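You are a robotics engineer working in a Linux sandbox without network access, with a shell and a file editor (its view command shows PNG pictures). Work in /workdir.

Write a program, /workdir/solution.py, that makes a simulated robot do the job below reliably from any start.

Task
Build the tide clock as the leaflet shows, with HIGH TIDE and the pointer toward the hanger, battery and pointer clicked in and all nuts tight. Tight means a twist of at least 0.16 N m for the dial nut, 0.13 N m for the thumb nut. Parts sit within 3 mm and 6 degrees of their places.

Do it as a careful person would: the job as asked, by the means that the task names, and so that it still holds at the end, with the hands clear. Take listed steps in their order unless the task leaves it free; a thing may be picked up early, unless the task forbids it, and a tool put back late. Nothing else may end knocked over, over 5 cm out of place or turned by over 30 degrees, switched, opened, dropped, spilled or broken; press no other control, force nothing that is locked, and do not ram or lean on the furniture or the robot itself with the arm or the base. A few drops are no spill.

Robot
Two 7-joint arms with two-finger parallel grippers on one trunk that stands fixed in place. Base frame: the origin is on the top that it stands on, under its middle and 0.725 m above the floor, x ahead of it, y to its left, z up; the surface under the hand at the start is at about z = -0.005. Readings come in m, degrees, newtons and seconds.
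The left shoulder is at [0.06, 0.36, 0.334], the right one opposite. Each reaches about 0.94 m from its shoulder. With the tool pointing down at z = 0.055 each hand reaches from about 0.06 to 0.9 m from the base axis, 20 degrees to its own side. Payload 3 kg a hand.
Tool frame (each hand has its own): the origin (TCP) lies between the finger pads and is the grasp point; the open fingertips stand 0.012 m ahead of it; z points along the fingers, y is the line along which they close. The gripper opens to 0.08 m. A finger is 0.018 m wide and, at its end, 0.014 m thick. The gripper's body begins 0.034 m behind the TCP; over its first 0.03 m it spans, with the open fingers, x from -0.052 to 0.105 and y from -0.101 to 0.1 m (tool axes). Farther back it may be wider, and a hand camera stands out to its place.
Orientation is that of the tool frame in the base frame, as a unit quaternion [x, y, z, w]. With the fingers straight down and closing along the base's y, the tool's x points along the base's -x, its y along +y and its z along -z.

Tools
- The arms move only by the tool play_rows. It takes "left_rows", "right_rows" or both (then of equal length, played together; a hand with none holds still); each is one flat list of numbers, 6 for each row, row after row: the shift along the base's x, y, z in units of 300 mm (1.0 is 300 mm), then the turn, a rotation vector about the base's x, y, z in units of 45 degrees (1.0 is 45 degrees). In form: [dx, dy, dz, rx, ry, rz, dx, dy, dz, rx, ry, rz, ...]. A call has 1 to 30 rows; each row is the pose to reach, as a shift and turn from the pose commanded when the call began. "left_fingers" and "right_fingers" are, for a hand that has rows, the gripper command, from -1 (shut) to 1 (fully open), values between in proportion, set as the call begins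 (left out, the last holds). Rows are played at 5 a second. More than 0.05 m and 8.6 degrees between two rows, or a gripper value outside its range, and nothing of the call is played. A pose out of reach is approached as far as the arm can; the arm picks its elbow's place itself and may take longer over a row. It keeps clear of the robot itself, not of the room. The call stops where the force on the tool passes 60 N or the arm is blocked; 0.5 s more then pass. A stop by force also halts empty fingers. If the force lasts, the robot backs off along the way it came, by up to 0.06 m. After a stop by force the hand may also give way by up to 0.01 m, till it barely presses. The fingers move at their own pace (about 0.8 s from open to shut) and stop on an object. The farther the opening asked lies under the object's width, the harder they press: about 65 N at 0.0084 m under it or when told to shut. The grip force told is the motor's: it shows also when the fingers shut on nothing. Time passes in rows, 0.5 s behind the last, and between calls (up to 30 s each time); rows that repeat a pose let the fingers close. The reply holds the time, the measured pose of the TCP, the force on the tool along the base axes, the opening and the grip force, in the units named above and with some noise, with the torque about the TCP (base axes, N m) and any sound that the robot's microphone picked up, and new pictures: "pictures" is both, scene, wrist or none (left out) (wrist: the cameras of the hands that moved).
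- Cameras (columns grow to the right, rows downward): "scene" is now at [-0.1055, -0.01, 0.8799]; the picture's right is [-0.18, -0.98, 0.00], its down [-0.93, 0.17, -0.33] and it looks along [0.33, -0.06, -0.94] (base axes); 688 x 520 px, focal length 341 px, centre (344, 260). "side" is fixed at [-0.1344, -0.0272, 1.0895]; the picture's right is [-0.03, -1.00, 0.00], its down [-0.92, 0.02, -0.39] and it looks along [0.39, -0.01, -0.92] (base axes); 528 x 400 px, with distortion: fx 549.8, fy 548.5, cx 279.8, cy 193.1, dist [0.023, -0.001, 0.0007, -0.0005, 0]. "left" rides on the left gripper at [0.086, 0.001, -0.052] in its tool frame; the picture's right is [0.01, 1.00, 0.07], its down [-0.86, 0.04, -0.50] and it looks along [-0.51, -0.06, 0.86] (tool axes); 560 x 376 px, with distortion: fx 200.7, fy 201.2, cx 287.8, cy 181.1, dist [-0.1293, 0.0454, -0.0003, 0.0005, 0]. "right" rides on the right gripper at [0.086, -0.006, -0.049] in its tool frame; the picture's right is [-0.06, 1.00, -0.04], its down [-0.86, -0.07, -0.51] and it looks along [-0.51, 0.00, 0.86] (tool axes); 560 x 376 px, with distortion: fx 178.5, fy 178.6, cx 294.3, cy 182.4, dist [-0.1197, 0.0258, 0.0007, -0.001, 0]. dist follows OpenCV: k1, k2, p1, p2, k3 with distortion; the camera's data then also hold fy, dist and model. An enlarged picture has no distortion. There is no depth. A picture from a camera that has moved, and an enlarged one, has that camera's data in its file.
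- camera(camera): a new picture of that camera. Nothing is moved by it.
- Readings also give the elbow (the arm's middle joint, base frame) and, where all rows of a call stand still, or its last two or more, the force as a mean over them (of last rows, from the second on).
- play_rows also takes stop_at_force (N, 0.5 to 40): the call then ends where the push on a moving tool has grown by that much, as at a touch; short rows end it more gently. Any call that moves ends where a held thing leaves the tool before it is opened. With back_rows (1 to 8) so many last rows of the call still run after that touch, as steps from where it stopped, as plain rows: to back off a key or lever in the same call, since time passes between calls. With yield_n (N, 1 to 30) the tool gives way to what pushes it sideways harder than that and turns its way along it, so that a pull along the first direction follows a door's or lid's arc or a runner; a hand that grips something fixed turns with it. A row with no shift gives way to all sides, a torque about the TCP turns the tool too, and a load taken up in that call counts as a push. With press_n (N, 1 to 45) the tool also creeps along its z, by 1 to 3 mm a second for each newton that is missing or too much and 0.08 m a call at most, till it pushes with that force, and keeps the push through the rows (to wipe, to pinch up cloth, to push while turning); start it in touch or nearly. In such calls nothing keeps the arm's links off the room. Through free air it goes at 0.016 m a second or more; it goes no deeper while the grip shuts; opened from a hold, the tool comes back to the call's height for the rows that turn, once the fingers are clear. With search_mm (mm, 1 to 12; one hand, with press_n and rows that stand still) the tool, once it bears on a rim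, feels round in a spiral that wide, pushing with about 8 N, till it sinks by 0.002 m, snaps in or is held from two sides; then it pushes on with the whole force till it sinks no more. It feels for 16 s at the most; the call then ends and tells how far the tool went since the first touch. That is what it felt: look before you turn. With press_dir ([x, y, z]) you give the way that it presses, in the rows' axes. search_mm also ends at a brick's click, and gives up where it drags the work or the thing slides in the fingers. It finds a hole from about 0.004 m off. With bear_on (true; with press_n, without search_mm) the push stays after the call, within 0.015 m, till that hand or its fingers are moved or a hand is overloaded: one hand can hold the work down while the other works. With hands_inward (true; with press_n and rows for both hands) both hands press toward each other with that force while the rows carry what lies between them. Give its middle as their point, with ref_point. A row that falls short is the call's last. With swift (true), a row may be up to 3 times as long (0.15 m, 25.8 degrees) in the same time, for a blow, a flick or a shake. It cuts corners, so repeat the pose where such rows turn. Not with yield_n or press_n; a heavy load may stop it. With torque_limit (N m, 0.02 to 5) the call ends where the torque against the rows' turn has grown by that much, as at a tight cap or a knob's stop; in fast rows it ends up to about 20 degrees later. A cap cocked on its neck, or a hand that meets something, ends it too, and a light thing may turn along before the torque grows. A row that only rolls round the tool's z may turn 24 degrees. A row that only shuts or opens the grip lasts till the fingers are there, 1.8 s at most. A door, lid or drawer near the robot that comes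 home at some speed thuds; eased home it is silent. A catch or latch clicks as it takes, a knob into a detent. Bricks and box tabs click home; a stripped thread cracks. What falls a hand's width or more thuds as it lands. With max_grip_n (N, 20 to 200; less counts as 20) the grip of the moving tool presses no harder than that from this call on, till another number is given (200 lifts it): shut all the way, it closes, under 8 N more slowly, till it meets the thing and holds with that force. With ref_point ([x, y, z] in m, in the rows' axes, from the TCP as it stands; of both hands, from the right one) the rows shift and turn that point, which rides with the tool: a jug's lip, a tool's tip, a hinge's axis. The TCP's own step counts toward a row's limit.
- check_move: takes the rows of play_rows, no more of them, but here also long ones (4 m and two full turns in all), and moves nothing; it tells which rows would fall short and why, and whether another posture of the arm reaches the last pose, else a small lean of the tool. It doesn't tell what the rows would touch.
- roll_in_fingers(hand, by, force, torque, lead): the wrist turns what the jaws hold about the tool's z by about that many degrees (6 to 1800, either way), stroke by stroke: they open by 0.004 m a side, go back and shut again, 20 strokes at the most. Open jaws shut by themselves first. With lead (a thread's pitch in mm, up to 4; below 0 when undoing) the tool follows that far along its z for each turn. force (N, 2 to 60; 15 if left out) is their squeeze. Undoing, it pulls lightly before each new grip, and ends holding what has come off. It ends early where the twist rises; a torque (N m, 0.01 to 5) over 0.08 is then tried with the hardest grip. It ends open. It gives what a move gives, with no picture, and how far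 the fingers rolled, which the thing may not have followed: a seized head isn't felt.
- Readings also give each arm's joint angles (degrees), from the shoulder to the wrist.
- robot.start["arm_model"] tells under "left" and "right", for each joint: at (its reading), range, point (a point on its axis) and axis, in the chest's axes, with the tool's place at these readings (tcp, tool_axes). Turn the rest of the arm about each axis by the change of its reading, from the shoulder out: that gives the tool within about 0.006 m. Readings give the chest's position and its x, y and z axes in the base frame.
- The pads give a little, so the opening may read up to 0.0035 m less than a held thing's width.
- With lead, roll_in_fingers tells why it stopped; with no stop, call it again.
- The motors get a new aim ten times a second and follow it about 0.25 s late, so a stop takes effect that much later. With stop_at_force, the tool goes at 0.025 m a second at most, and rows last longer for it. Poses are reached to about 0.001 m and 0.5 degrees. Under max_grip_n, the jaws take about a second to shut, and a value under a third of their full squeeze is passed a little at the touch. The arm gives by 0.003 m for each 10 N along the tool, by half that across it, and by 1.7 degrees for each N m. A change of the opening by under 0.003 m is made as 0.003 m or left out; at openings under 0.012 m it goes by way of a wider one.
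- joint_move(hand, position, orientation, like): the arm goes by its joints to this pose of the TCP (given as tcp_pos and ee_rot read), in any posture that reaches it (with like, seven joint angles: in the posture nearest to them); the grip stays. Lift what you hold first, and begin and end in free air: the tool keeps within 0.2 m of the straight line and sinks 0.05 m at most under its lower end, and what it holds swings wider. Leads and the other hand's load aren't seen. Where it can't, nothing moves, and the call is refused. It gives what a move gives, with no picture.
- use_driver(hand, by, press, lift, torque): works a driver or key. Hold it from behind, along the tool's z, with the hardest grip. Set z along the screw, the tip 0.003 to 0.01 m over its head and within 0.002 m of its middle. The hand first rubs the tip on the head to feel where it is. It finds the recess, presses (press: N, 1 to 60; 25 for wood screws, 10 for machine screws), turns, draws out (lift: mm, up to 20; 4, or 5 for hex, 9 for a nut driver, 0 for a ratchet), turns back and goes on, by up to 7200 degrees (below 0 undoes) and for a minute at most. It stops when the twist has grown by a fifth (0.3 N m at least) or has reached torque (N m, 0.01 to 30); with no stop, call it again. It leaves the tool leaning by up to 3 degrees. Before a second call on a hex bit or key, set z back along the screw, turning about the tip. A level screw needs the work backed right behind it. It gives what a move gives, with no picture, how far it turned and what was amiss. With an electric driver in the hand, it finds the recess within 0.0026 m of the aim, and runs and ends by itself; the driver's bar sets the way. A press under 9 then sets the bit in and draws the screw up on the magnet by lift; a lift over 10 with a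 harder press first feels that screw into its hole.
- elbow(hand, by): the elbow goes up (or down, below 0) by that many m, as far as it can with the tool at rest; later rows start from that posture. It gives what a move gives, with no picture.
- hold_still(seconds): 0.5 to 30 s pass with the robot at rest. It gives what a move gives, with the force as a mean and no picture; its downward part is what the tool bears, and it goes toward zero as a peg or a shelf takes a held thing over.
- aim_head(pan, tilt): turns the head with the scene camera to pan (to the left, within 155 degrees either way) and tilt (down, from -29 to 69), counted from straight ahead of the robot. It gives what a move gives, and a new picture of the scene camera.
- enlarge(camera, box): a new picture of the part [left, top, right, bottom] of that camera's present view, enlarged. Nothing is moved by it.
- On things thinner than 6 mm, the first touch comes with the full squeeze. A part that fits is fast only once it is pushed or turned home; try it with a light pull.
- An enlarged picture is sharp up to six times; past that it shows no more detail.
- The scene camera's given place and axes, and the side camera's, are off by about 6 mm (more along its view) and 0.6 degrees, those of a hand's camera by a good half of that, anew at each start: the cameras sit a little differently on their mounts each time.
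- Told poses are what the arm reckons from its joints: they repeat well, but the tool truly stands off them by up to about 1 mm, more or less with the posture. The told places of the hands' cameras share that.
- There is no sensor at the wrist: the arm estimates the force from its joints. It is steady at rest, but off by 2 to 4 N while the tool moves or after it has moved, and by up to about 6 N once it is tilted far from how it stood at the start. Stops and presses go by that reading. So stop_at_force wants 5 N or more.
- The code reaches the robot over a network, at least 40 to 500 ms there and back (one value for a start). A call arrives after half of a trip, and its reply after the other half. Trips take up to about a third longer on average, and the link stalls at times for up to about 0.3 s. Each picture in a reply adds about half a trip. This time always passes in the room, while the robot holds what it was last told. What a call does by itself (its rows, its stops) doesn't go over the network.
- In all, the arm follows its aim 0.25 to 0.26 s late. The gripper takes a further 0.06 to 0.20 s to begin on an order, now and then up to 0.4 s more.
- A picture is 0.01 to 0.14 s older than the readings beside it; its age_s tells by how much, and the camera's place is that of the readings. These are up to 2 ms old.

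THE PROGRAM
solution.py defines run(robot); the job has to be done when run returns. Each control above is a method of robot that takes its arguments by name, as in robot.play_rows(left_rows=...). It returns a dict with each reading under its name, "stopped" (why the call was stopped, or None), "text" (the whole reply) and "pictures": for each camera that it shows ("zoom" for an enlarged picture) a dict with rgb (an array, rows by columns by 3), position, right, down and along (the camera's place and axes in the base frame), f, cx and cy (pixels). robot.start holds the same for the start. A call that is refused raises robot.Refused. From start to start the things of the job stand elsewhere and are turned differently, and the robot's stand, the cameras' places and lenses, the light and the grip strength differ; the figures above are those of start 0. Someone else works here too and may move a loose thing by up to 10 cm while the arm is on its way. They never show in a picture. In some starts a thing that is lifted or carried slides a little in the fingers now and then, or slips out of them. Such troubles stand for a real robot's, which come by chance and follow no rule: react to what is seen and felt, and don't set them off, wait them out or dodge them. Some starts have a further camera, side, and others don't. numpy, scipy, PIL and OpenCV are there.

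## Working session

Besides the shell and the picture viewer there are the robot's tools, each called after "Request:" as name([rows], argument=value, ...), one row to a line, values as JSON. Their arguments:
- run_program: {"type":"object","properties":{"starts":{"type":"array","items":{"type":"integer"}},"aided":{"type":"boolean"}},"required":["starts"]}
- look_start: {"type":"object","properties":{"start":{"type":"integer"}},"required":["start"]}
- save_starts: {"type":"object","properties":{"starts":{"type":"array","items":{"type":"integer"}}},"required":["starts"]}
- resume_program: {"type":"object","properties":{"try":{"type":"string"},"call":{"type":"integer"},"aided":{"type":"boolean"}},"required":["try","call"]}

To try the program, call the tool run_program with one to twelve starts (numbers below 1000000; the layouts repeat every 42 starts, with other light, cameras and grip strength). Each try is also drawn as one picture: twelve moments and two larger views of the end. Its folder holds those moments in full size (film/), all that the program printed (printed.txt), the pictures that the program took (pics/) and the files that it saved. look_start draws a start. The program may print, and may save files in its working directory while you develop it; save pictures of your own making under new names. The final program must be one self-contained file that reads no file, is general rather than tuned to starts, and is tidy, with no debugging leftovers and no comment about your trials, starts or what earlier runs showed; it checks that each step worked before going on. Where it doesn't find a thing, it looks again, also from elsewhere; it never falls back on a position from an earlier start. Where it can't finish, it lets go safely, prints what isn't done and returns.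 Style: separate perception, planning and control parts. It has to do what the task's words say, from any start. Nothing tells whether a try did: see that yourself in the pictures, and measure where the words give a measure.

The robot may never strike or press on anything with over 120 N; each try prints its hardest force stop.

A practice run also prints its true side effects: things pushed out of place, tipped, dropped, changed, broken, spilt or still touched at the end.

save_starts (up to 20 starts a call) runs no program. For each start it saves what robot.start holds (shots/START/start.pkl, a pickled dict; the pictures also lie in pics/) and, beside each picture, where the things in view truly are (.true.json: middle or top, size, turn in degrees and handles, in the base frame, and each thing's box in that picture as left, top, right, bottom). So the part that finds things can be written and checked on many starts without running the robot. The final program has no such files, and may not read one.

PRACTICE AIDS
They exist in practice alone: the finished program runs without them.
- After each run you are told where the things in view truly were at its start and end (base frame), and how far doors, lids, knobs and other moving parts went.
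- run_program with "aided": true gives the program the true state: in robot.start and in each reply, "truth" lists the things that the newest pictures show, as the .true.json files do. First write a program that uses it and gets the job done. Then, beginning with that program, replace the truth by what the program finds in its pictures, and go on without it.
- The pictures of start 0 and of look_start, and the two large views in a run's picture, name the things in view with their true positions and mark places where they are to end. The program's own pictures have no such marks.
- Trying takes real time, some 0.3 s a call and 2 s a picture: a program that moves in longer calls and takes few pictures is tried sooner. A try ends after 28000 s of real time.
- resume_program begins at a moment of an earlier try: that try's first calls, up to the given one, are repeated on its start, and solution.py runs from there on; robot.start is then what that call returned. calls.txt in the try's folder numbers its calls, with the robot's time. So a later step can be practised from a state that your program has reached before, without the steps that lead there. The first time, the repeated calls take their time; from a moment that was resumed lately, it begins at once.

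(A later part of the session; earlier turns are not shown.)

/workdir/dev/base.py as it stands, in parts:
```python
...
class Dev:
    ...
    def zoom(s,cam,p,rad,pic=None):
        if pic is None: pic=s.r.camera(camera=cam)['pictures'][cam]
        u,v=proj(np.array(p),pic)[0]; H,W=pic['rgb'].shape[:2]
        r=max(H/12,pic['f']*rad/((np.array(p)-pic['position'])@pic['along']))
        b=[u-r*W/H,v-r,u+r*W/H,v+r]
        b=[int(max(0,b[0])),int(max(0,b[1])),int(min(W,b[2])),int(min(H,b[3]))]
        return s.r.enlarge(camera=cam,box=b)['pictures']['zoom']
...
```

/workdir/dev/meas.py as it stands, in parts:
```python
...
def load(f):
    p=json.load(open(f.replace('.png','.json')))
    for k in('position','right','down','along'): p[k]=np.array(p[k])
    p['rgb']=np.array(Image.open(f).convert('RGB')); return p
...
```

```bash
cd /workdir; cat dev/lib.py tools_list.py mont.py; cat dev/x_survey.py dev/x_elbow.py
```

```text
import glob,json,sys,os
_src=''.join(open(f).read() for f in sorted(glob.glob('/workdir/src/*.py')))
open('/tmp/_all.py','w').write(_src)
exec(compile(_src,'/tmp/_all.py','exec'))
from PIL import Image
np.set_printoptions(precision=4,suppress=True,linewidth=160)
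def loadpic(f):
    p=json.load(open(f.replace('.png','.json'))); p['rgb']=np.array(Image.open(f).convert('RGB')); return p
def LV(run,n,err=np.zeros(6)):
    return View(loadpic(glob.glob(f'/workdir/runs/{run:03d}_*/pics/{n:03d}_zoom.png')[0]),err)
def overlay(body,view,screens=(),k=2,reach=0.3,crop=True):
    im=cv2.resize(view.rgb,None,fx=k,fy=k,interpolation=cv2.INTER_CUBIC)
    P=[]
    for b in (body if isinstance(body,list) else [body]):
        t=Trace(b,view,screens)
        if not len(t.index): continue
        o,w=t.nearest_edges(reach*MM)
        for p,q in zip(t.pixels,w):
            c=((p+0.5)*k-0.5); P.append(c)
            cv2.circle(im,(int(c[0]*16),int(c[1]*16)),20,(0,255,0) if q>0.4 else (255,0,255),-1,cv2.LINE_AA,4)
    if crop and P:
        P=np.array(P);a=np.maximum(P.min(0)-30,0).astype(int);b=(P.max(0)+30).astype(int)
        im=im[a[1]:b[1],a[0]:b[0]]
    return im
def sheet(ims,out='/tmp/m1.png',cols=3,cell=(560,420),labels=None):
    rows=(len(ims)+cols-1)//cols
    M=np.zeros((rows*cell[1],cols*cell[0],3),np.uint8)
    for i,im in enumerate(ims):
        f=min(cell[0]/im.shape[1],cell[1]/im.shape[0]); im=cv2.resize(im,(int(im.shape[1]*f),int(im.shape[0]*f)),interpolation=cv2.INTER_AREA if f<1 else cv2.INTER_CUBIC)
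        if labels: cv2.putText(im,str(labels[i]),(3,14),0,0.5,(255,255,0),1,cv2.LINE_AA)
        y,x=(i//cols)*cell[1],(i%cols)*cell[0]; M[y:y+im.shape[0],x:x+im.shape[1]]=im
    Image.fromarray(M).save(out)
def refine_shape(make,params,sets,fixed=(),reach=(0.8,0.5,0.4,0.3,0.3),free=freedom(0.01,0.003,0,5),prior=1.0):
    """sets: list of [body, views, screens]; solves the drawing's dimensions together with the poses"""
    from scipy.optimize import least_squares
    names=[k for k in params if k not in fixed]; params=dict(params); p0=dict(params)
    act=np.flatnonzero(free)
    for r in reach:
        sh=make(**params); obs=[]
        for i,S in enumerate(sets):
            S[0]=Body(sh,S[0].pose,S[0].size)
            for v in S[1]:
                t=Trace(S[0],v,S[2] if len(S)>2 else ())
                if not len(t.index): continue
                o,w=t.nearest_edges(r*MM); obs.append((i,t,o,w))
        def unpack(x):
            P=dict(params); P.update({k:params[k]+x[j] for j,k in enumerate(names)})
            sh=make(**P); B=[]
            for i,S in enumerate(sets):
                st=np.zeros(7); st[act]=x[len(names)+i*len(act):][:len(act)]*free[act]*0.1
                B.append(Body(sh,S[0].pose,S[0].size).nudged(st))
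            return P,B
        def res(x):
            P,B=unpack(x); out=[np.array([(P[k]-p0[k])/prior for k in names]),x[len(names):]*0.1]
            for i,t,o,w in obs:
                b=B[i]; px=t.view.project(b.to_room(b.shape.outline(b.to_drawing(t.view.pose.p))[t.index]))
                out.append((((px-t.pixels)*t.across).sum(1)-o)*np.sqrt(w))
            return np.concatenate(out)
        sol=least_squares(res,np.zeros(len(names)+len(sets)*len(act)),loss='soft_l1',f_scale=0.5,max_nfev=8,diff_step=None)
        params,B=unpack(sol.x)
        for S,b in zip(sets,B): S[0]=b
    print({k:round(float(v),2) for k,v in params.items()},'trust %.2f'%np.concatenate([o[3] for o in obs]).mean(),'rms %.2f'%np.sqrt(np.mean(sol.fun**2)))
    return params
import pickle
NAMES={'wooden clock case':(CASE,-21),'clock movement':(MOVEMENT,4),'tide dial':(DIAL,0),'porthole ring':(RING,0),'clock battery':(BATTERY,0),'dial nut':(DIAL_NUT,0),'clock pointer':(POINTER,-17),'thumb nut':(THUMB_NUT,0)}
SC=np.load('/workdir/dev/scales.npy')
def truebody(t,s):
    k,o=NAMES[t['name']]; p=vec(*t['centre'])+heading(t['yaw']+90)*o*s*MM
    p[2]=t['centre'][2]-0.007*s if k is BATTERY else t['foot_top_z'][0]
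    return k,Body(k.shape,Pose.upright(p,t['yaw']),s)
def zooms(d): return [View(loadpic(f),np.zeros(6)) for f in sorted(glob.glob(d+'/pics/*zoom.png'))]
import json,glob,pickle,sys
import numpy as np
def truth(s):
    th={}
    for f in sorted(glob.glob(f'shots/{s}/pics/*.true.json')):
        for t in json.load(open(f))['things']:
            th[(t['name'],tuple(t['centre']))]=t
    return list(th.values())
if __name__=='__main__':
  for s in range(42):
    T=truth(s)
    st=pickle.load(open(f'shots/{s}/start.pkl','rb'))
    g=lambda n:[t for t in T if n in t['name']]
    c=g('case')[0]; z=c['foot_top_z'][0]
    f=lambda n:' '.join('(%.2f %.2f%s)'%(*t['centre'][:2],'' if abs(t['foot_top_z'][0]-z)<0.0026 else ' ^%d y%d'%(round(1000*(t['foot_top_z'][0]-z)),t['yaw']))+('T%d'%t['tilt'] if t['tilt'] and n!='batt' else '') for t in g(n))
    print(s,len(st['pictures']),'z%.3f D%.3f y%d'%(z,c['size'][0],c['yaw']),'C',f('case'),'M',f('move'),'B',f('batt'),'D',f('tide dial'),'n',f('dial nut'),'P',f('pointer'),'R',f('ring'),'T',f('thumb'),'L',f('leaf'), [t['name'] for t in T if not any(k in t['name'] for k in['case','move','batt','dial','point','ring','thumb','leaf'])] or '')
import sys
from PIL import Image, ImageDraw
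def mont(files,out,cols=3,scale=1.0,crop=None):
    ims=[Image.open(f).convert('RGB') for f in files]
    if crop: ims=[i.crop(crop) for i in ims]
    ims=[i.resize((int(i.width*scale),int(i.height*scale)),Image.LANCZOS) for i in ims]
    w=max(i.width for i in ims);h=max(i.height for i in ims)
    rows=(len(ims)+cols-1)//cols
    M=Image.new('RGB',(w*cols,h*rows))
    for k,i in enumerate(ims):
        ImageDraw.Draw(i).text((3,3),'/'.join(files[k].split('/')[-3:]),fill=(255,255,0))
        M.paste(i,((k%cols)*w,(k//cols)*h))
    M.save(out)
if __name__=='__main__':
    mont(sys.argv[4:],sys.argv[1],int(sys.argv[2]),float(sys.argv[3]))
def run(robot):
    import sys,time,pickle
    sys.stdout=open('log.txt','w',buffering=1); t0=time.time(); print('begin',t0)
    sys.path.insert(0,'/workdir/dev'); from base import proj
    T={}
    def note(o):
        for t in o.get('truth') or []: T[(t['name'],tuple(t['centre']))]=t
        return o
    note(robot.start)
    room=Room(find_table(View(robot.start['pictures']['scene'],np.zeros(6)),-0.005)); print(room.table)
    lf=[t for t in T.values() if 'leaf' in t['name']][0]
    room.leaflet=Body(LEAFLET,Pose.upright((*lf['centre'][:2],-0.005),lf['yaw']),lf['size'][0]/0.42)
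    arms={h:Arm(robot,h) for h in HANDS}
    for a in arms.values():
        a.park(room); print(a.hand,a.aim.p,robot.hold_still(seconds=0.5)[a.hand+'_joint angles'],time.time()-t0)
    pic=note(robot.aim_head(pan=0,tilt=69))['pictures']['scene']
    for xs in((-0.08,0.36),(0.28,0.75)):
        for ys in((-0.66,0.04),(-0.04,0.6)):
            px=proj(lattice(xs,ys,0),pic); a=np.maximum(px.min(0),0);b=np.minimum(px.max(0),(688,520))
            note(robot.enlarge(camera='scene',box=[int(v) for v in(*a,*b)]))
    for h,a in arms.items():
        inward=-np.sign(SHOULDERS[h][1])
        for swing in(-25*inward,45*inward):
            ok=False
            for r,z,tw in itertools.product((0.33,0.28),(0.25,0.36),(0,40,80)):
                g=from_polar(h,(r,swing,z,swing-tw*inward,0,0))
                if room.clearance(h,[g],a.bulk)>0.01 and a.travel(room,g): ok=True;break
            print(h,swing,ok,r,z,tw,time.time()-t0)
            if ok: note(robot.enlarge(camera=h,box=[115,15,465,250]))
        if h=='left':
            t=[t for t in T.values() if t['name'] in('clock battery','clock pointer')]
            t=max(t,key=lambda t:t['centre'][2]); c=np.array(t['centre'])
            n=0
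            for yaw in bearing(c-SHOULDERS[h])+vec(0,90,180):
                for back in(0.05,0,-0.05,-0.1,-0.15):
                    g=Pose(c-back*heading(yaw)+UP*0.09,pointing_down(yaw))
                    if Posture(h,g).stretch>0.21 and room.clearance(h,[g],a.bulk)>0.01 and a.travel(room,g):
                        p=robot.camera(camera=h)['pictures'][h]; u,v=proj(c,p)[0]
                        note(robot.enlarge(camera=h,box=[int(u-90),int(max(0,v-60)),int(u+90),int(min(376,v+60))])); break
        a.park(room)
    pickle.dump(list(T.values()),open('truth.pkl','wb')); print('end',time.time()-t0)
def run(robot):
    import sys,time,pickle
    sys.stdout=open('log.txt','w',buffering=1)
    room=Room(find_table(View(robot.start['pictures']['scene'],np.zeros(6)),-0.005))
    lf=[t for t in robot.start['truth'] if 'leaf' in t['name']][0]
    room.leaflet=Body(LEAFLET,Pose.upright((*lf['centre'][:2],-0.005),lf['yaw']),lf['size'][0]/0.42)
    arms={h:Arm(robot,h) for h in HANDS}
    last={}
    rd=Arm.read
    def read(s,o): last[0]=o; rd(s,o)
    Arm.read=read
    for a in arms.values(): a.park(room)
    for h,a in arms.items():
        inward=-np.sign(SHOULDERS[h][1])
        for r,z in((0.34,0.5),(0.33,0.15),(0.5,0.15)) if h=='left' else ((0.45,0.15),):
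            for tw in (45,0,-45,-90,-120,-150,0,90,120,150,45):
                sw=60*inward; g=from_polar(h,(r,sw,z,sw+MIDDLE_TWIST[h]-tw*inward,0,0))
                ok=a.travel(room,g); o=last[0]
                e=o[h+'_elbow']-Posture(h,g).links()[0][-1]
                print(h,r,z,tw,ok,np.round(o[h+'_joint angles']).astype(int),'%.3f'%(e@heading(sw+90)),((a.pose.p-a.aim.p)*1e3).round(1))
        a.park(room)
```

```bash
cd /workdir && cat dev/t6.py; ls runs/022_start0 runs/022_start0/pics; cat runs/022_start0/calls.txt | head -50; cat shots/0/pics/000_scene.true.json | head -60
```

```text
from lib import *
import collections
S=collections.defaultdict(list)
for d in sorted(glob.glob('/workdir/runs/022_*')):
    if not os.path.exists(d+'/truth.pkl'): continue
    s=SC[int(d.split('start')[1])%42]; T=[truebody(t,s) for t in pickle.load(open(d+'/truth.pkl','rb')) if 'leaf' not in t['name']]
    for i,v in enumerate(zooms(d)):
        for k,b in T:
            if not v.shows(v.project(b.pose.p),10) or not v.sees(b.pose.p[None]+UP*0.01,[TRUNK])[0]: continue
            F=fit(search(b,v,0.02,cells=14),[v],freedom(0.01,0,0,3))
            if F.score()<0.45: continue
            b=F.body; ring=v.project(b.to_room(around(k.shape.radius+8,0,40))); ring=ring[v.shows(ring)]
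            if len(ring)<10: continue
            ref=main_tone(tones(v.sample(ring)))
            for j,(c,P) in enumerate(k.shape.paints):
                px=v.project(b.to_room(P)); px=px[v.shows(px)]
                if len(px) and (c=='table' or not c.startswith('not') or k in(RING,BATTERY)): S[(k.name if c!='table' else '',j if c!='table' else 0,c,'scene' if i<4 else 'wrist')].append(tones(v.sample(px))-ref)
for key in sorted(S):
    X=np.vstack(S[key]); print('%-40s'%(key,),len(S[key]),' '.join('[%5.2f %5.2f %5.2f]'%tuple(np.percentile(X[:,c],(5,50,95))) for c in range(3)))
runs/022_start0:
calls.txt
film
film.png
log.txt
pics
printed.txt
solution.py
truth.pkl

runs/022_start0/pics:
000_left.json
000_left.png
000_right.json
000_right.png
000_scene.json
000_scene.png
000_side.json
000_side.png
011_scene.json
011_scene.png
012_zoom.json
012_zoom.png
013_zoom.json
013_zoom.png
014_zoom.json
014_zoom.png
015_zoom.json
015_zoom.png
020_zoom.json
020_zoom.png
023_zoom.json
023_zoom.png
027_left.json
027_left.png
028_zoom.json
028_zoom.png
038_zoom.json
038_zoom.png
041_zoom.json
041_zoom.png
1 0.2 s check_move
2 3.8 s play_rows
3 5.3 s joint_move
4 6.7 s hold_still
5 7.0 s check_move
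6 9.2 s play_rows
7 10.6 s joint_move
8 11.9 s hold_still
9 13.5 s aim_head
10 13.9 s enlarge
11 14.3 s enlarge
12 14.7 s enlarge
13 15.1 s enlarge
14 15.6 s check_move
15 20.4 s play_rows
16 21.4 s play_rows
17 21.7 s enlarge
18 22.1 s check_move
19 24.9 s play_rows
20 25.2 s enlarge
21 25.6 s check_move
22 27.5 s play_rows
23 27.8 s camera
24 28.2 s enlarge
25 28.7 s check_move
26 33.5 s play_rows
27 35.9 s play_rows
28 37.2 s joint_move
29 37.5 s check_move
30 42.3 s play_rows
31 43.3 s play_rows
32 43.6 s enlarge
33 44.0 s check_move
34 46.9 s play_rows
35 47.2 s enlarge
36 47.7 s check_move
37 52.5 s play_rows
38 55.3 s play_rows
39 56.6 s joint_move
{"time_s": 0.0, "things": [{"name": "wooden clock case", "centre": [0.24, -0.028, 0.025], "size": [0.148, 0.187, 0.061], "yaw": -89.0, "tilt": 0, "foot_top_z": [-0.005, 0.056], "box": [298, 221, 354, 285]}, {"name": "clock movement", "centre": [0.082, 0.231, 0.017], "size": [0.054, 0.054, 0.044], "yaw": 103.0, "tilt": 0, "foot_top_z": [-0.005, 0.039], "box": [220, 313, 248, 341]}, {"name": "tide dial", "centre": [0.289, -0.373, 0.0], "size": [0.117, 0.117, 0.011], "yaw": 96.0, "tilt": 0, "foot_top_z": [-0.005, 0.006], "box": [422, 197, 462, 235]}, {"name": "porthole ring", "centre": [0.401, 0.292, 0.004], "size": [0.147, 0.147, 0.018], "yaw": -169.0, "tilt": 0, "foot_top_z": [-0.005, 0.012], "box": [176, 194, 232, 243]}, {"name": "clock battery", "centre": [0.226, 0.281, 0.007], "size": [0.047, 0.013, 0.013], "yaw": -98.0, "tilt": 10, "foot_top_z": [0.0, 0.015], "box": [201, 273, 220, 278]}, {"name": "clock pointer", "centre": [0.158, -0.185, 0.001], "size": [0.012, 0.065, 0.012], "yaw": -151.0, "tilt": 0, "foot_top_z": [-0.005, 0.007], "box": [379, 264, 396, 279]}, {"name": "thumb nut", "centre": [0.123, 0.004, 0.001],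 "size": [0.018, 0.018, 0.012], "yaw": 36.0, "tilt": 0, "foot_top_z": [-0.005, 0.007], "box": [317, 291, 325, 299]}, {"name": "thumb nut", "centre": [0.066, -0.208, 0.001], "size": [0.018, 0.018, 0.012], "yaw": 153.0, "tilt": 0, "foot_top_z": [-0.005, 0.007], "box": [401, 297, 409, 306]}, {"name": "leaflet", "centre": [0.529, -0.029, 0.128], "size": [0.423, 0.194, 0.267], "yaw": -103.0, "tilt": 0, "foot_top_z": [-0.005, 0.262], "box": [212, 74, 392, 194]}]}
```

View /workdir/start0/pics/000_scene.png

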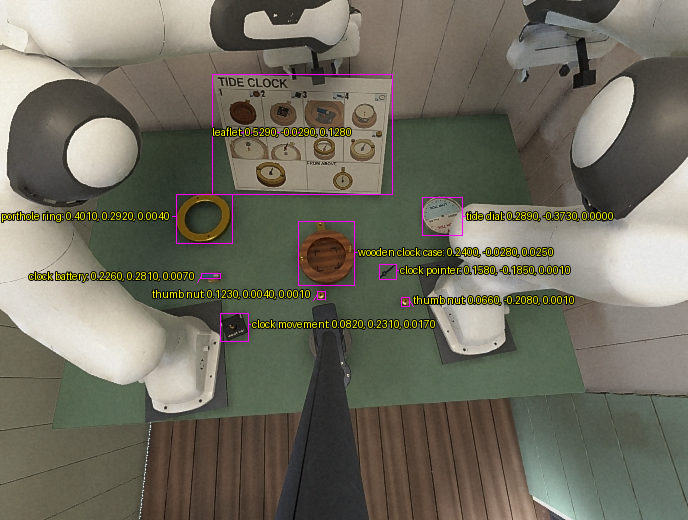

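```bash
cd /workdir && python mont.py /tmp/m1.png 3 0.8 runs/022_start0/pics/*zoom.png && python -c "
import json,glob
from PIL import Image
for f in sorted(glob.glob('runs/022_start0/pics/*zoom.png')): print(f,Image.open(f).size,json.load(open(f.replace('png','json')))['f'])" && python tools_list.py
```

```text
runs/022_start0/pics/012_zoom.png (688, 520) 815.2
runs/022_start0/pics/013_zoom.png (688, 520) 892.7
runs/022_start0/pics/014_zoom.png (688, 520) 946.7
runs/022_start0/pics/015_zoom.png (688, 520) 1034.3
runs/022_start0/pics/020_zoom.png (560, 375) 293.2
runs/022_start0/pics/023_zoom.png (560, 375) 293.2
runs/022_start0/pics/028_zoom.png (560, 375) 557.1
runs/022_start0/pics/038_zoom.png (560, 375) 245.7
runs/022_start0/pics/041_zoom.png (560, 375) 245.7
0 4 z-0.005 D0.148 y-89 C (0.24 -0.03) M (0.08 0.23) B (0.23 0.28 ^5 y-98) D (0.29 -0.37) n  P (0.16 -0.18) R (0.40 0.29) T (0.12 0.00) (0.07 -0.21) L (0.53 -0.03) 
1 4 z-0.010 D0.169 y-65 C (0.34 -0.11) M (0.11 -0.05) B (0.26 -0.46) D (0.47 -0.29) n (0.16 -0.25) P (0.09 0.15) R (0.26 0.06) T (0.14 -0.13) (0.19 -0.19) L (0.54 0.05) 
2 4 z-0.008 D0.156 y-134 C (0.40 -0.07) M (0.31 0.10) B (0.17 0.15) D (0.35 0.24) n (0.31 -0.36) P (0.26 -0.19) R (0.43 -0.29) T (0.25 0.02) (0.21 -0.10) L (0.64 0.04) 
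3 4 z-0.007 D0.167 y-7 C (0.39 0.03) M (0.10 0.19) B (0.27 0.24) D (0.39 0.29) n (0.16 -0.26) P (0.33 -0.38) R (0.39 -0.20) T (0.22 -0.03) (0.23 0.12) L (0.64 0.00) 
4 4 z-0.006 D0.173 y89 C (0.40 0.08) M (0.04 0.11) B (0.24 -0.03) D (0.37 0.31) n (0.25 -0.29) P (0.21 0.26) R (0.53 -0.29) T (0.34 -0.05) (0.16 0.04) L (0.61 0.21) 
5 4 z-0.007 D0.153 y71 C (0.21 0.04) M (0.16 0.17) B (0.46 -0.08) D (0.42 0.26) n (0.21 -0.28) P (0.27 0.32 ^6 y2) R (0.41 -0.21) T (0.40 0.09) (0.35 0.01) L (0.64 -0.02) 
6 4 z-0.008 D0.160 y-89 C (0.36 0.11) M (0.22 0.44) B (0.35 0.30) D (0.46 0.29) n (0.18 -0.19) P (0.22 -0.00) R (0.36 -0.15) T (0.50 -0.01) (0.48 0.03) L (0.67 0.08) 
7 4 z-0.008 D0.172 y-17 C (0.23 0.10) M (0.38 0.12) B (0.35 0.28) D (0.52 0.28) n (0.42 0.02) P (0.19 -0.19) R (0.41 -0.15) T (0.38 -0.26) (0.49 -0.00) L (0.68 -0.00) 
8 4 z-0.002 D0.151 y-71 C (0.37 0.14) M (0.17 0.09) B (0.43 -0.29) D (0.43 0.38) n (0.24 -0.03) P (0.23 0.31 ^6 y5) R (0.44 -0.09) T (0.16 -0.01) (0.29 -0.15) L (0.64 0.13) 
9 4 z-0.002 D0.160 y-82 C (0.38 0.10) M (0.20 -0.11) B (0.14 0.21) D (0.44 -0.13) n (0.17 0.20) P (0.15 0.01) R (0.31 0.37) T (0.22 0.08) (0.20 -0.22) L (0.62 0.14) 
10 4 z-0.004 D0.167 y148 C (0.30 -0.15) M (0.14 0.17) B (0.25 0.07) D (0.41 -0.43) n (0.49 -0.12) P (0.47 -0.18) R (0.40 0.06) T (0.17 -0.36) (0.32 -0.32) L (0.64 -0.07) 
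11 4 z-0.010 D0.172 y91 C (0.38 -0.01) M (0.18 0.13) B (0.26 -0.22) D (0.39 -0.23) n (0.36 -0.51) P (0.35 0.18) R (0.49 0.25) T (0.27 -0.39) (0.53 -0.36) L (0.65 -0.09) 
12 4 z-0.006 D0.159 y-123 C (0.40 0.07) M (0.21 -0.09) B (0.20 0.20 ^-3 y-103) D (0.45 -0.33) n (0.18 -0.22) P (0.26 -0.40) R (0.41 0.32) T (0.46 -0.15) (0.28 -0.26) L (0.65 0.01) 
13 4 z-0.004 D0.154 y-158 C (0.40 0.04) M (0.24 -0.16) B (0.28 0.20 ^3 y-87) D (0.41 0.23) n (0.15 -0.27) P (0.23 -0.30) R (0.41 -0.29) T (0.43 -0.10) (0.28 -0.24) L (0.63 0.00) 
14 4 z-0.004 D0.151 y-82 C (0.39 0.03) M (0.17 0.17) B (0.25 0.29 ^4 y-88) D (0.43 0.29) n (0.09 -0.15) P (0.25 -0.25) R (0.40 -0.21) T (0.21 -0.04) (0.23 0.03) L (0.62 0.01) 
15 4 z-0.003 D0.169 y-63 C (0.35 -0.01) M (0.22 0.08) B (0.20 -0.06) D (0.34 0.21) n (0.23 -0.41) P (0.23 0.21) R (0.45 -0.27) T (0.14 -0.13) (0.30 -0.23) L (0.60 0.04) 
16 4 z-0.007 D0.168 y103 C (0.38 0.00) M (0.09 0.12) B (0.16 0.15) D (0.37 0.23) n (0.22 -0.12) P (0.28 -0.44) R (0.40 -0.26) T (0.30 -0.17) (0.44 -0.11) L (0.63 0.03) 
17 4 z-0.004 D0.150 y102 C (0.32 0.00) M (0.11 0.03) B (0.20 0.18 ^4 y-76) D (0.31 0.22) n (0.33 -0.22) P (0.38 -0.14) R (0.50 -0.34) T (0.28 -0.18) (0.28 -0.14) L (0.62 0.01) 
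18 4 z-0.003 D0.170 y-77 C (0.36 0.01) M (0.17 0.15) B (0.19 -0.23) D (0.34 0.23) n (0.22 -0.14) P (0.13 0.22) R (0.41 -0.32) T (0.33 -0.16) (0.28 -0.17) L (0.57 0.09) 
19 4 z-0.006 D0.153 y119 C (0.32 -0.10) M (0.12 0.01) B (0.07 0.09 ^3 y-53) D (0.52 -0.24) n (0.46 -0.06) P (0.38 -0.39) R (0.20 0.11) T (0.26 -0.37) (0.14 -0.13) L (0.49 0.15) 
20 4 z-0.004 D0.148 y-146 C (0.41 0.00) M (0.36 0.20) B (0.27 0.24 ^5 y-86) D (0.40 0.31) n (0.37 -0.18) P (0.21 -0.10) R (0.36 -0.33) T (0.27 -0.20) (0.29 -0.13) L (0.66 -0.04) 
21 4 z-0.007 D0.169 y-161 C (0.41 0.15) M (0.21 0.43) B (0.36 0.34 ^-3 y-75) D (0.16 0.14) n (0.21 0.02) P (0.22 -0.12) R (0.41 -0.06) T (0.08 -0.00) (0.26 -0.04) L (0.63 0.11) 
22 4 z-0.001 D0.163 y101 C (0.29 -0.12) M (0.12 0.01) B (0.24 0.05) D (0.41 0.11) n (0.22 -0.21) P (0.45 -0.22) R (0.36 -0.40) T (0.31 -0.29) L (0.62 -0.18) 
23 4 z-0.005 D0.160 y-97 C (0.41 -0.17) M (0.23 0.16) B (0.20 0.05) D (0.15 -0.11) n (0.24 -0.57) P (0.19 -0.26) R (0.40 -0.43) T (0.21 -0.49) (0.26 -0.29) L (0.65 -0.21) 
24 4 z-0.009 D0.159 y168 C (0.25 -0.04) M (0.46 -0.01) B (0.31 0.26) D (0.47 0.23) n (0.39 -0.13) P (0.30 -0.25) R (0.36 -0.41) T (0.37 -0.25) (0.15 -0.15) L (0.63 -0.12) 
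25 4 z-0.006 D0.169 y91 C (0.26 0.03) M (0.37 0.18) B (0.25 -0.16) D (0.50 0.29) n (0.19 -0.09) P (0.25 0.23) R (0.44 -0.22) T (0.27 -0.34) (0.36 -0.40) L (0.66 -0.00) 
26 4 z-0.003 D0.157 y-33 C (0.32 -0.10) M (0.09 -0.11) B (0.13 0.01 ^-3 y-21) D (0.51 -0.24) n (0.68 -0.32) P (0.52 -0.42) R (0.18 0.08) T (0.21 -0.19) (0.47 -0.45) L (0.47 0.14) 
27 4 z-0.006 D0.150 y-124 C (0.40 0.10) M (0.30 0.39) B (0.31 -0.18) D (0.48 0.28) n (0.36 0.36) P (0.36 0.44 ^6 y163) R (0.15 0.14) T (0.31 -0.11) (0.39 -0.01) L (0.66 0.12) 
28 4 z-0.008 D0.155 y66 C (0.35 0.03) M (0.10 -0.01) B (0.15 -0.24) D (0.41 -0.28) n (0.24 -0.21) P (0.23 0.24 ^6 y0) R (0.33 0.31) T (0.18 -0.31) (0.24 -0.10) L (0.62 0.01) 
29 4 z-0.006 D0.153 y-10 C (0.16 0.12) M (0.35 0.16) B (0.24 0.29 ^5 y-93) D (0.37 0.38) n (0.11 -0.12) P (0.18 -0.26) R (0.36 -0.33) T (0.31 -0.18) (0.31 -0.01) L (0.58 0.10) 
30 4 z-0.001 D0.171 y-77 C (0.34 -0.06) M (0.20 0.04) B (0.16 0.14) D (0.40 0.17) n (0.24 -0.38) P (0.27 -0.46) R (0.36 -0.29) T (0.26 -0.24) (0.47 -0.16) L (0.63 -0.05) 
31 4 z-0.008 D0.165 y97 C (0.36 -0.08) M (0.10 -0.02) B (0.38 -0.23) D (0.41 0.16) n (0.16 -0.48) P (0.24 0.09) R (0.31 -0.37) T (0.16 -0.12) (0.21 -0.28) L (0.59 -0.16) 
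32 4 z-0.006 D0.162 y9 C (0.39 -0.20) M (0.36 0.04) B (0.22 -0.12) D (0.43 0.18) n  P (0.28 0.04) R (0.47 -0.44) T (0.26 -0.41) (0.26 -0.28) L (0.63 -0.06) 
33 4 z-0.001 D0.149 y84 C (0.36 0.01) M (0.21 0.05) B (0.38 -0.15) D (0.43 0.21) n (0.38 -0.39) P (0.25 0.21 ^6 y-171) R (0.54 -0.33) T (0.32 -0.38) (0.27 -0.09) L (0.66 -0.00) 
34 4 z-0.003 D0.164 y-92 C (0.32 -0.03) M (0.11 -0.13) B (0.18 0.12) D (0.27 0.21) n (0.52 -0.28) P (0.22 -0.27) R (0.27 -0.52) T (0.34 -0.21) (0.14 -0.03) L (0.55 0.11) 
35 4 z-0.001 D0.159 y-75 C (0.33 0.07) M (0.48 0.38) B (0.24 0.28 ^-3 y-93) D (0.41 -0.14) n (0.09 -0.21) P (0.17 -0.25) R (0.44 0.25) T (0.30 -0.30) (0.50 0.08) L (0.67 0.03) 
36 4 z-0.008 D0.168 y163 C (0.37 0.02) M (0.19 0.03) B (0.17 0.26) D (0.34 0.28) n (0.15 -0.08) P (0.18 -0.25) R (0.51 -0.33) T (0.22 -0.19) (0.40 -0.14) L (0.60 0.09) 
37 4 z-0.005 D0.163 y179 C (0.39 -0.06) M (0.19 0.07) B (0.23 0.18 ^-3 y-77) D (0.47 0.24) n (0.21 -0.40) P (0.28 -0.48) R (0.30 -0.23) T (0.12 -0.05) (0.09 -0.21) L (0.63 -0.08) 
38 4 z-0.003 D0.160 y-90 C (0.38 -0.00) M (0.18 0.18) B (0.30 -0.29) D (0.34 0.26) n (0.19 -0.06) P (0.22 0.26) R (0.57 -0.24) T (0.44 -0.38) (0.29 -0.17) L (0.63 0.09) 
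39 4 z-0.004 D0.164 y-56 C (0.27 -0.05) M (0.10 0.18) B (0.13 -0.26) D (0.36 0.21) n (0.30 0.10) P (0.20 0.15) R (0.41 -0.27) T (0.21 -0.31) (0.29 -0.20) L (0.60 -0.01) 
40 4 z-0.008 D0.157 y-92 C (0.38 0.04) M (0.39 0.28) B (0.30 0.27) D (0.52 0.29) n (0.15 -0.15) P (-0.00 -0.11) R (0.34 -0.35) T (0.27 -0.08) (0.34 -0.09) L (0.62 -0.03) 
41 4 z-0.005 D0.158 y-107 C (0.38 0.07) M (0.14 0.06) B (0.28 0.25 ^-3 y-84) D (0.38 0.26) n (0.12 -0.01) P (0.25 -0.24) R (0.40 -0.16) T (0.24 -0.16) (0.17 -0.08) L (0.61 0.06) 
```

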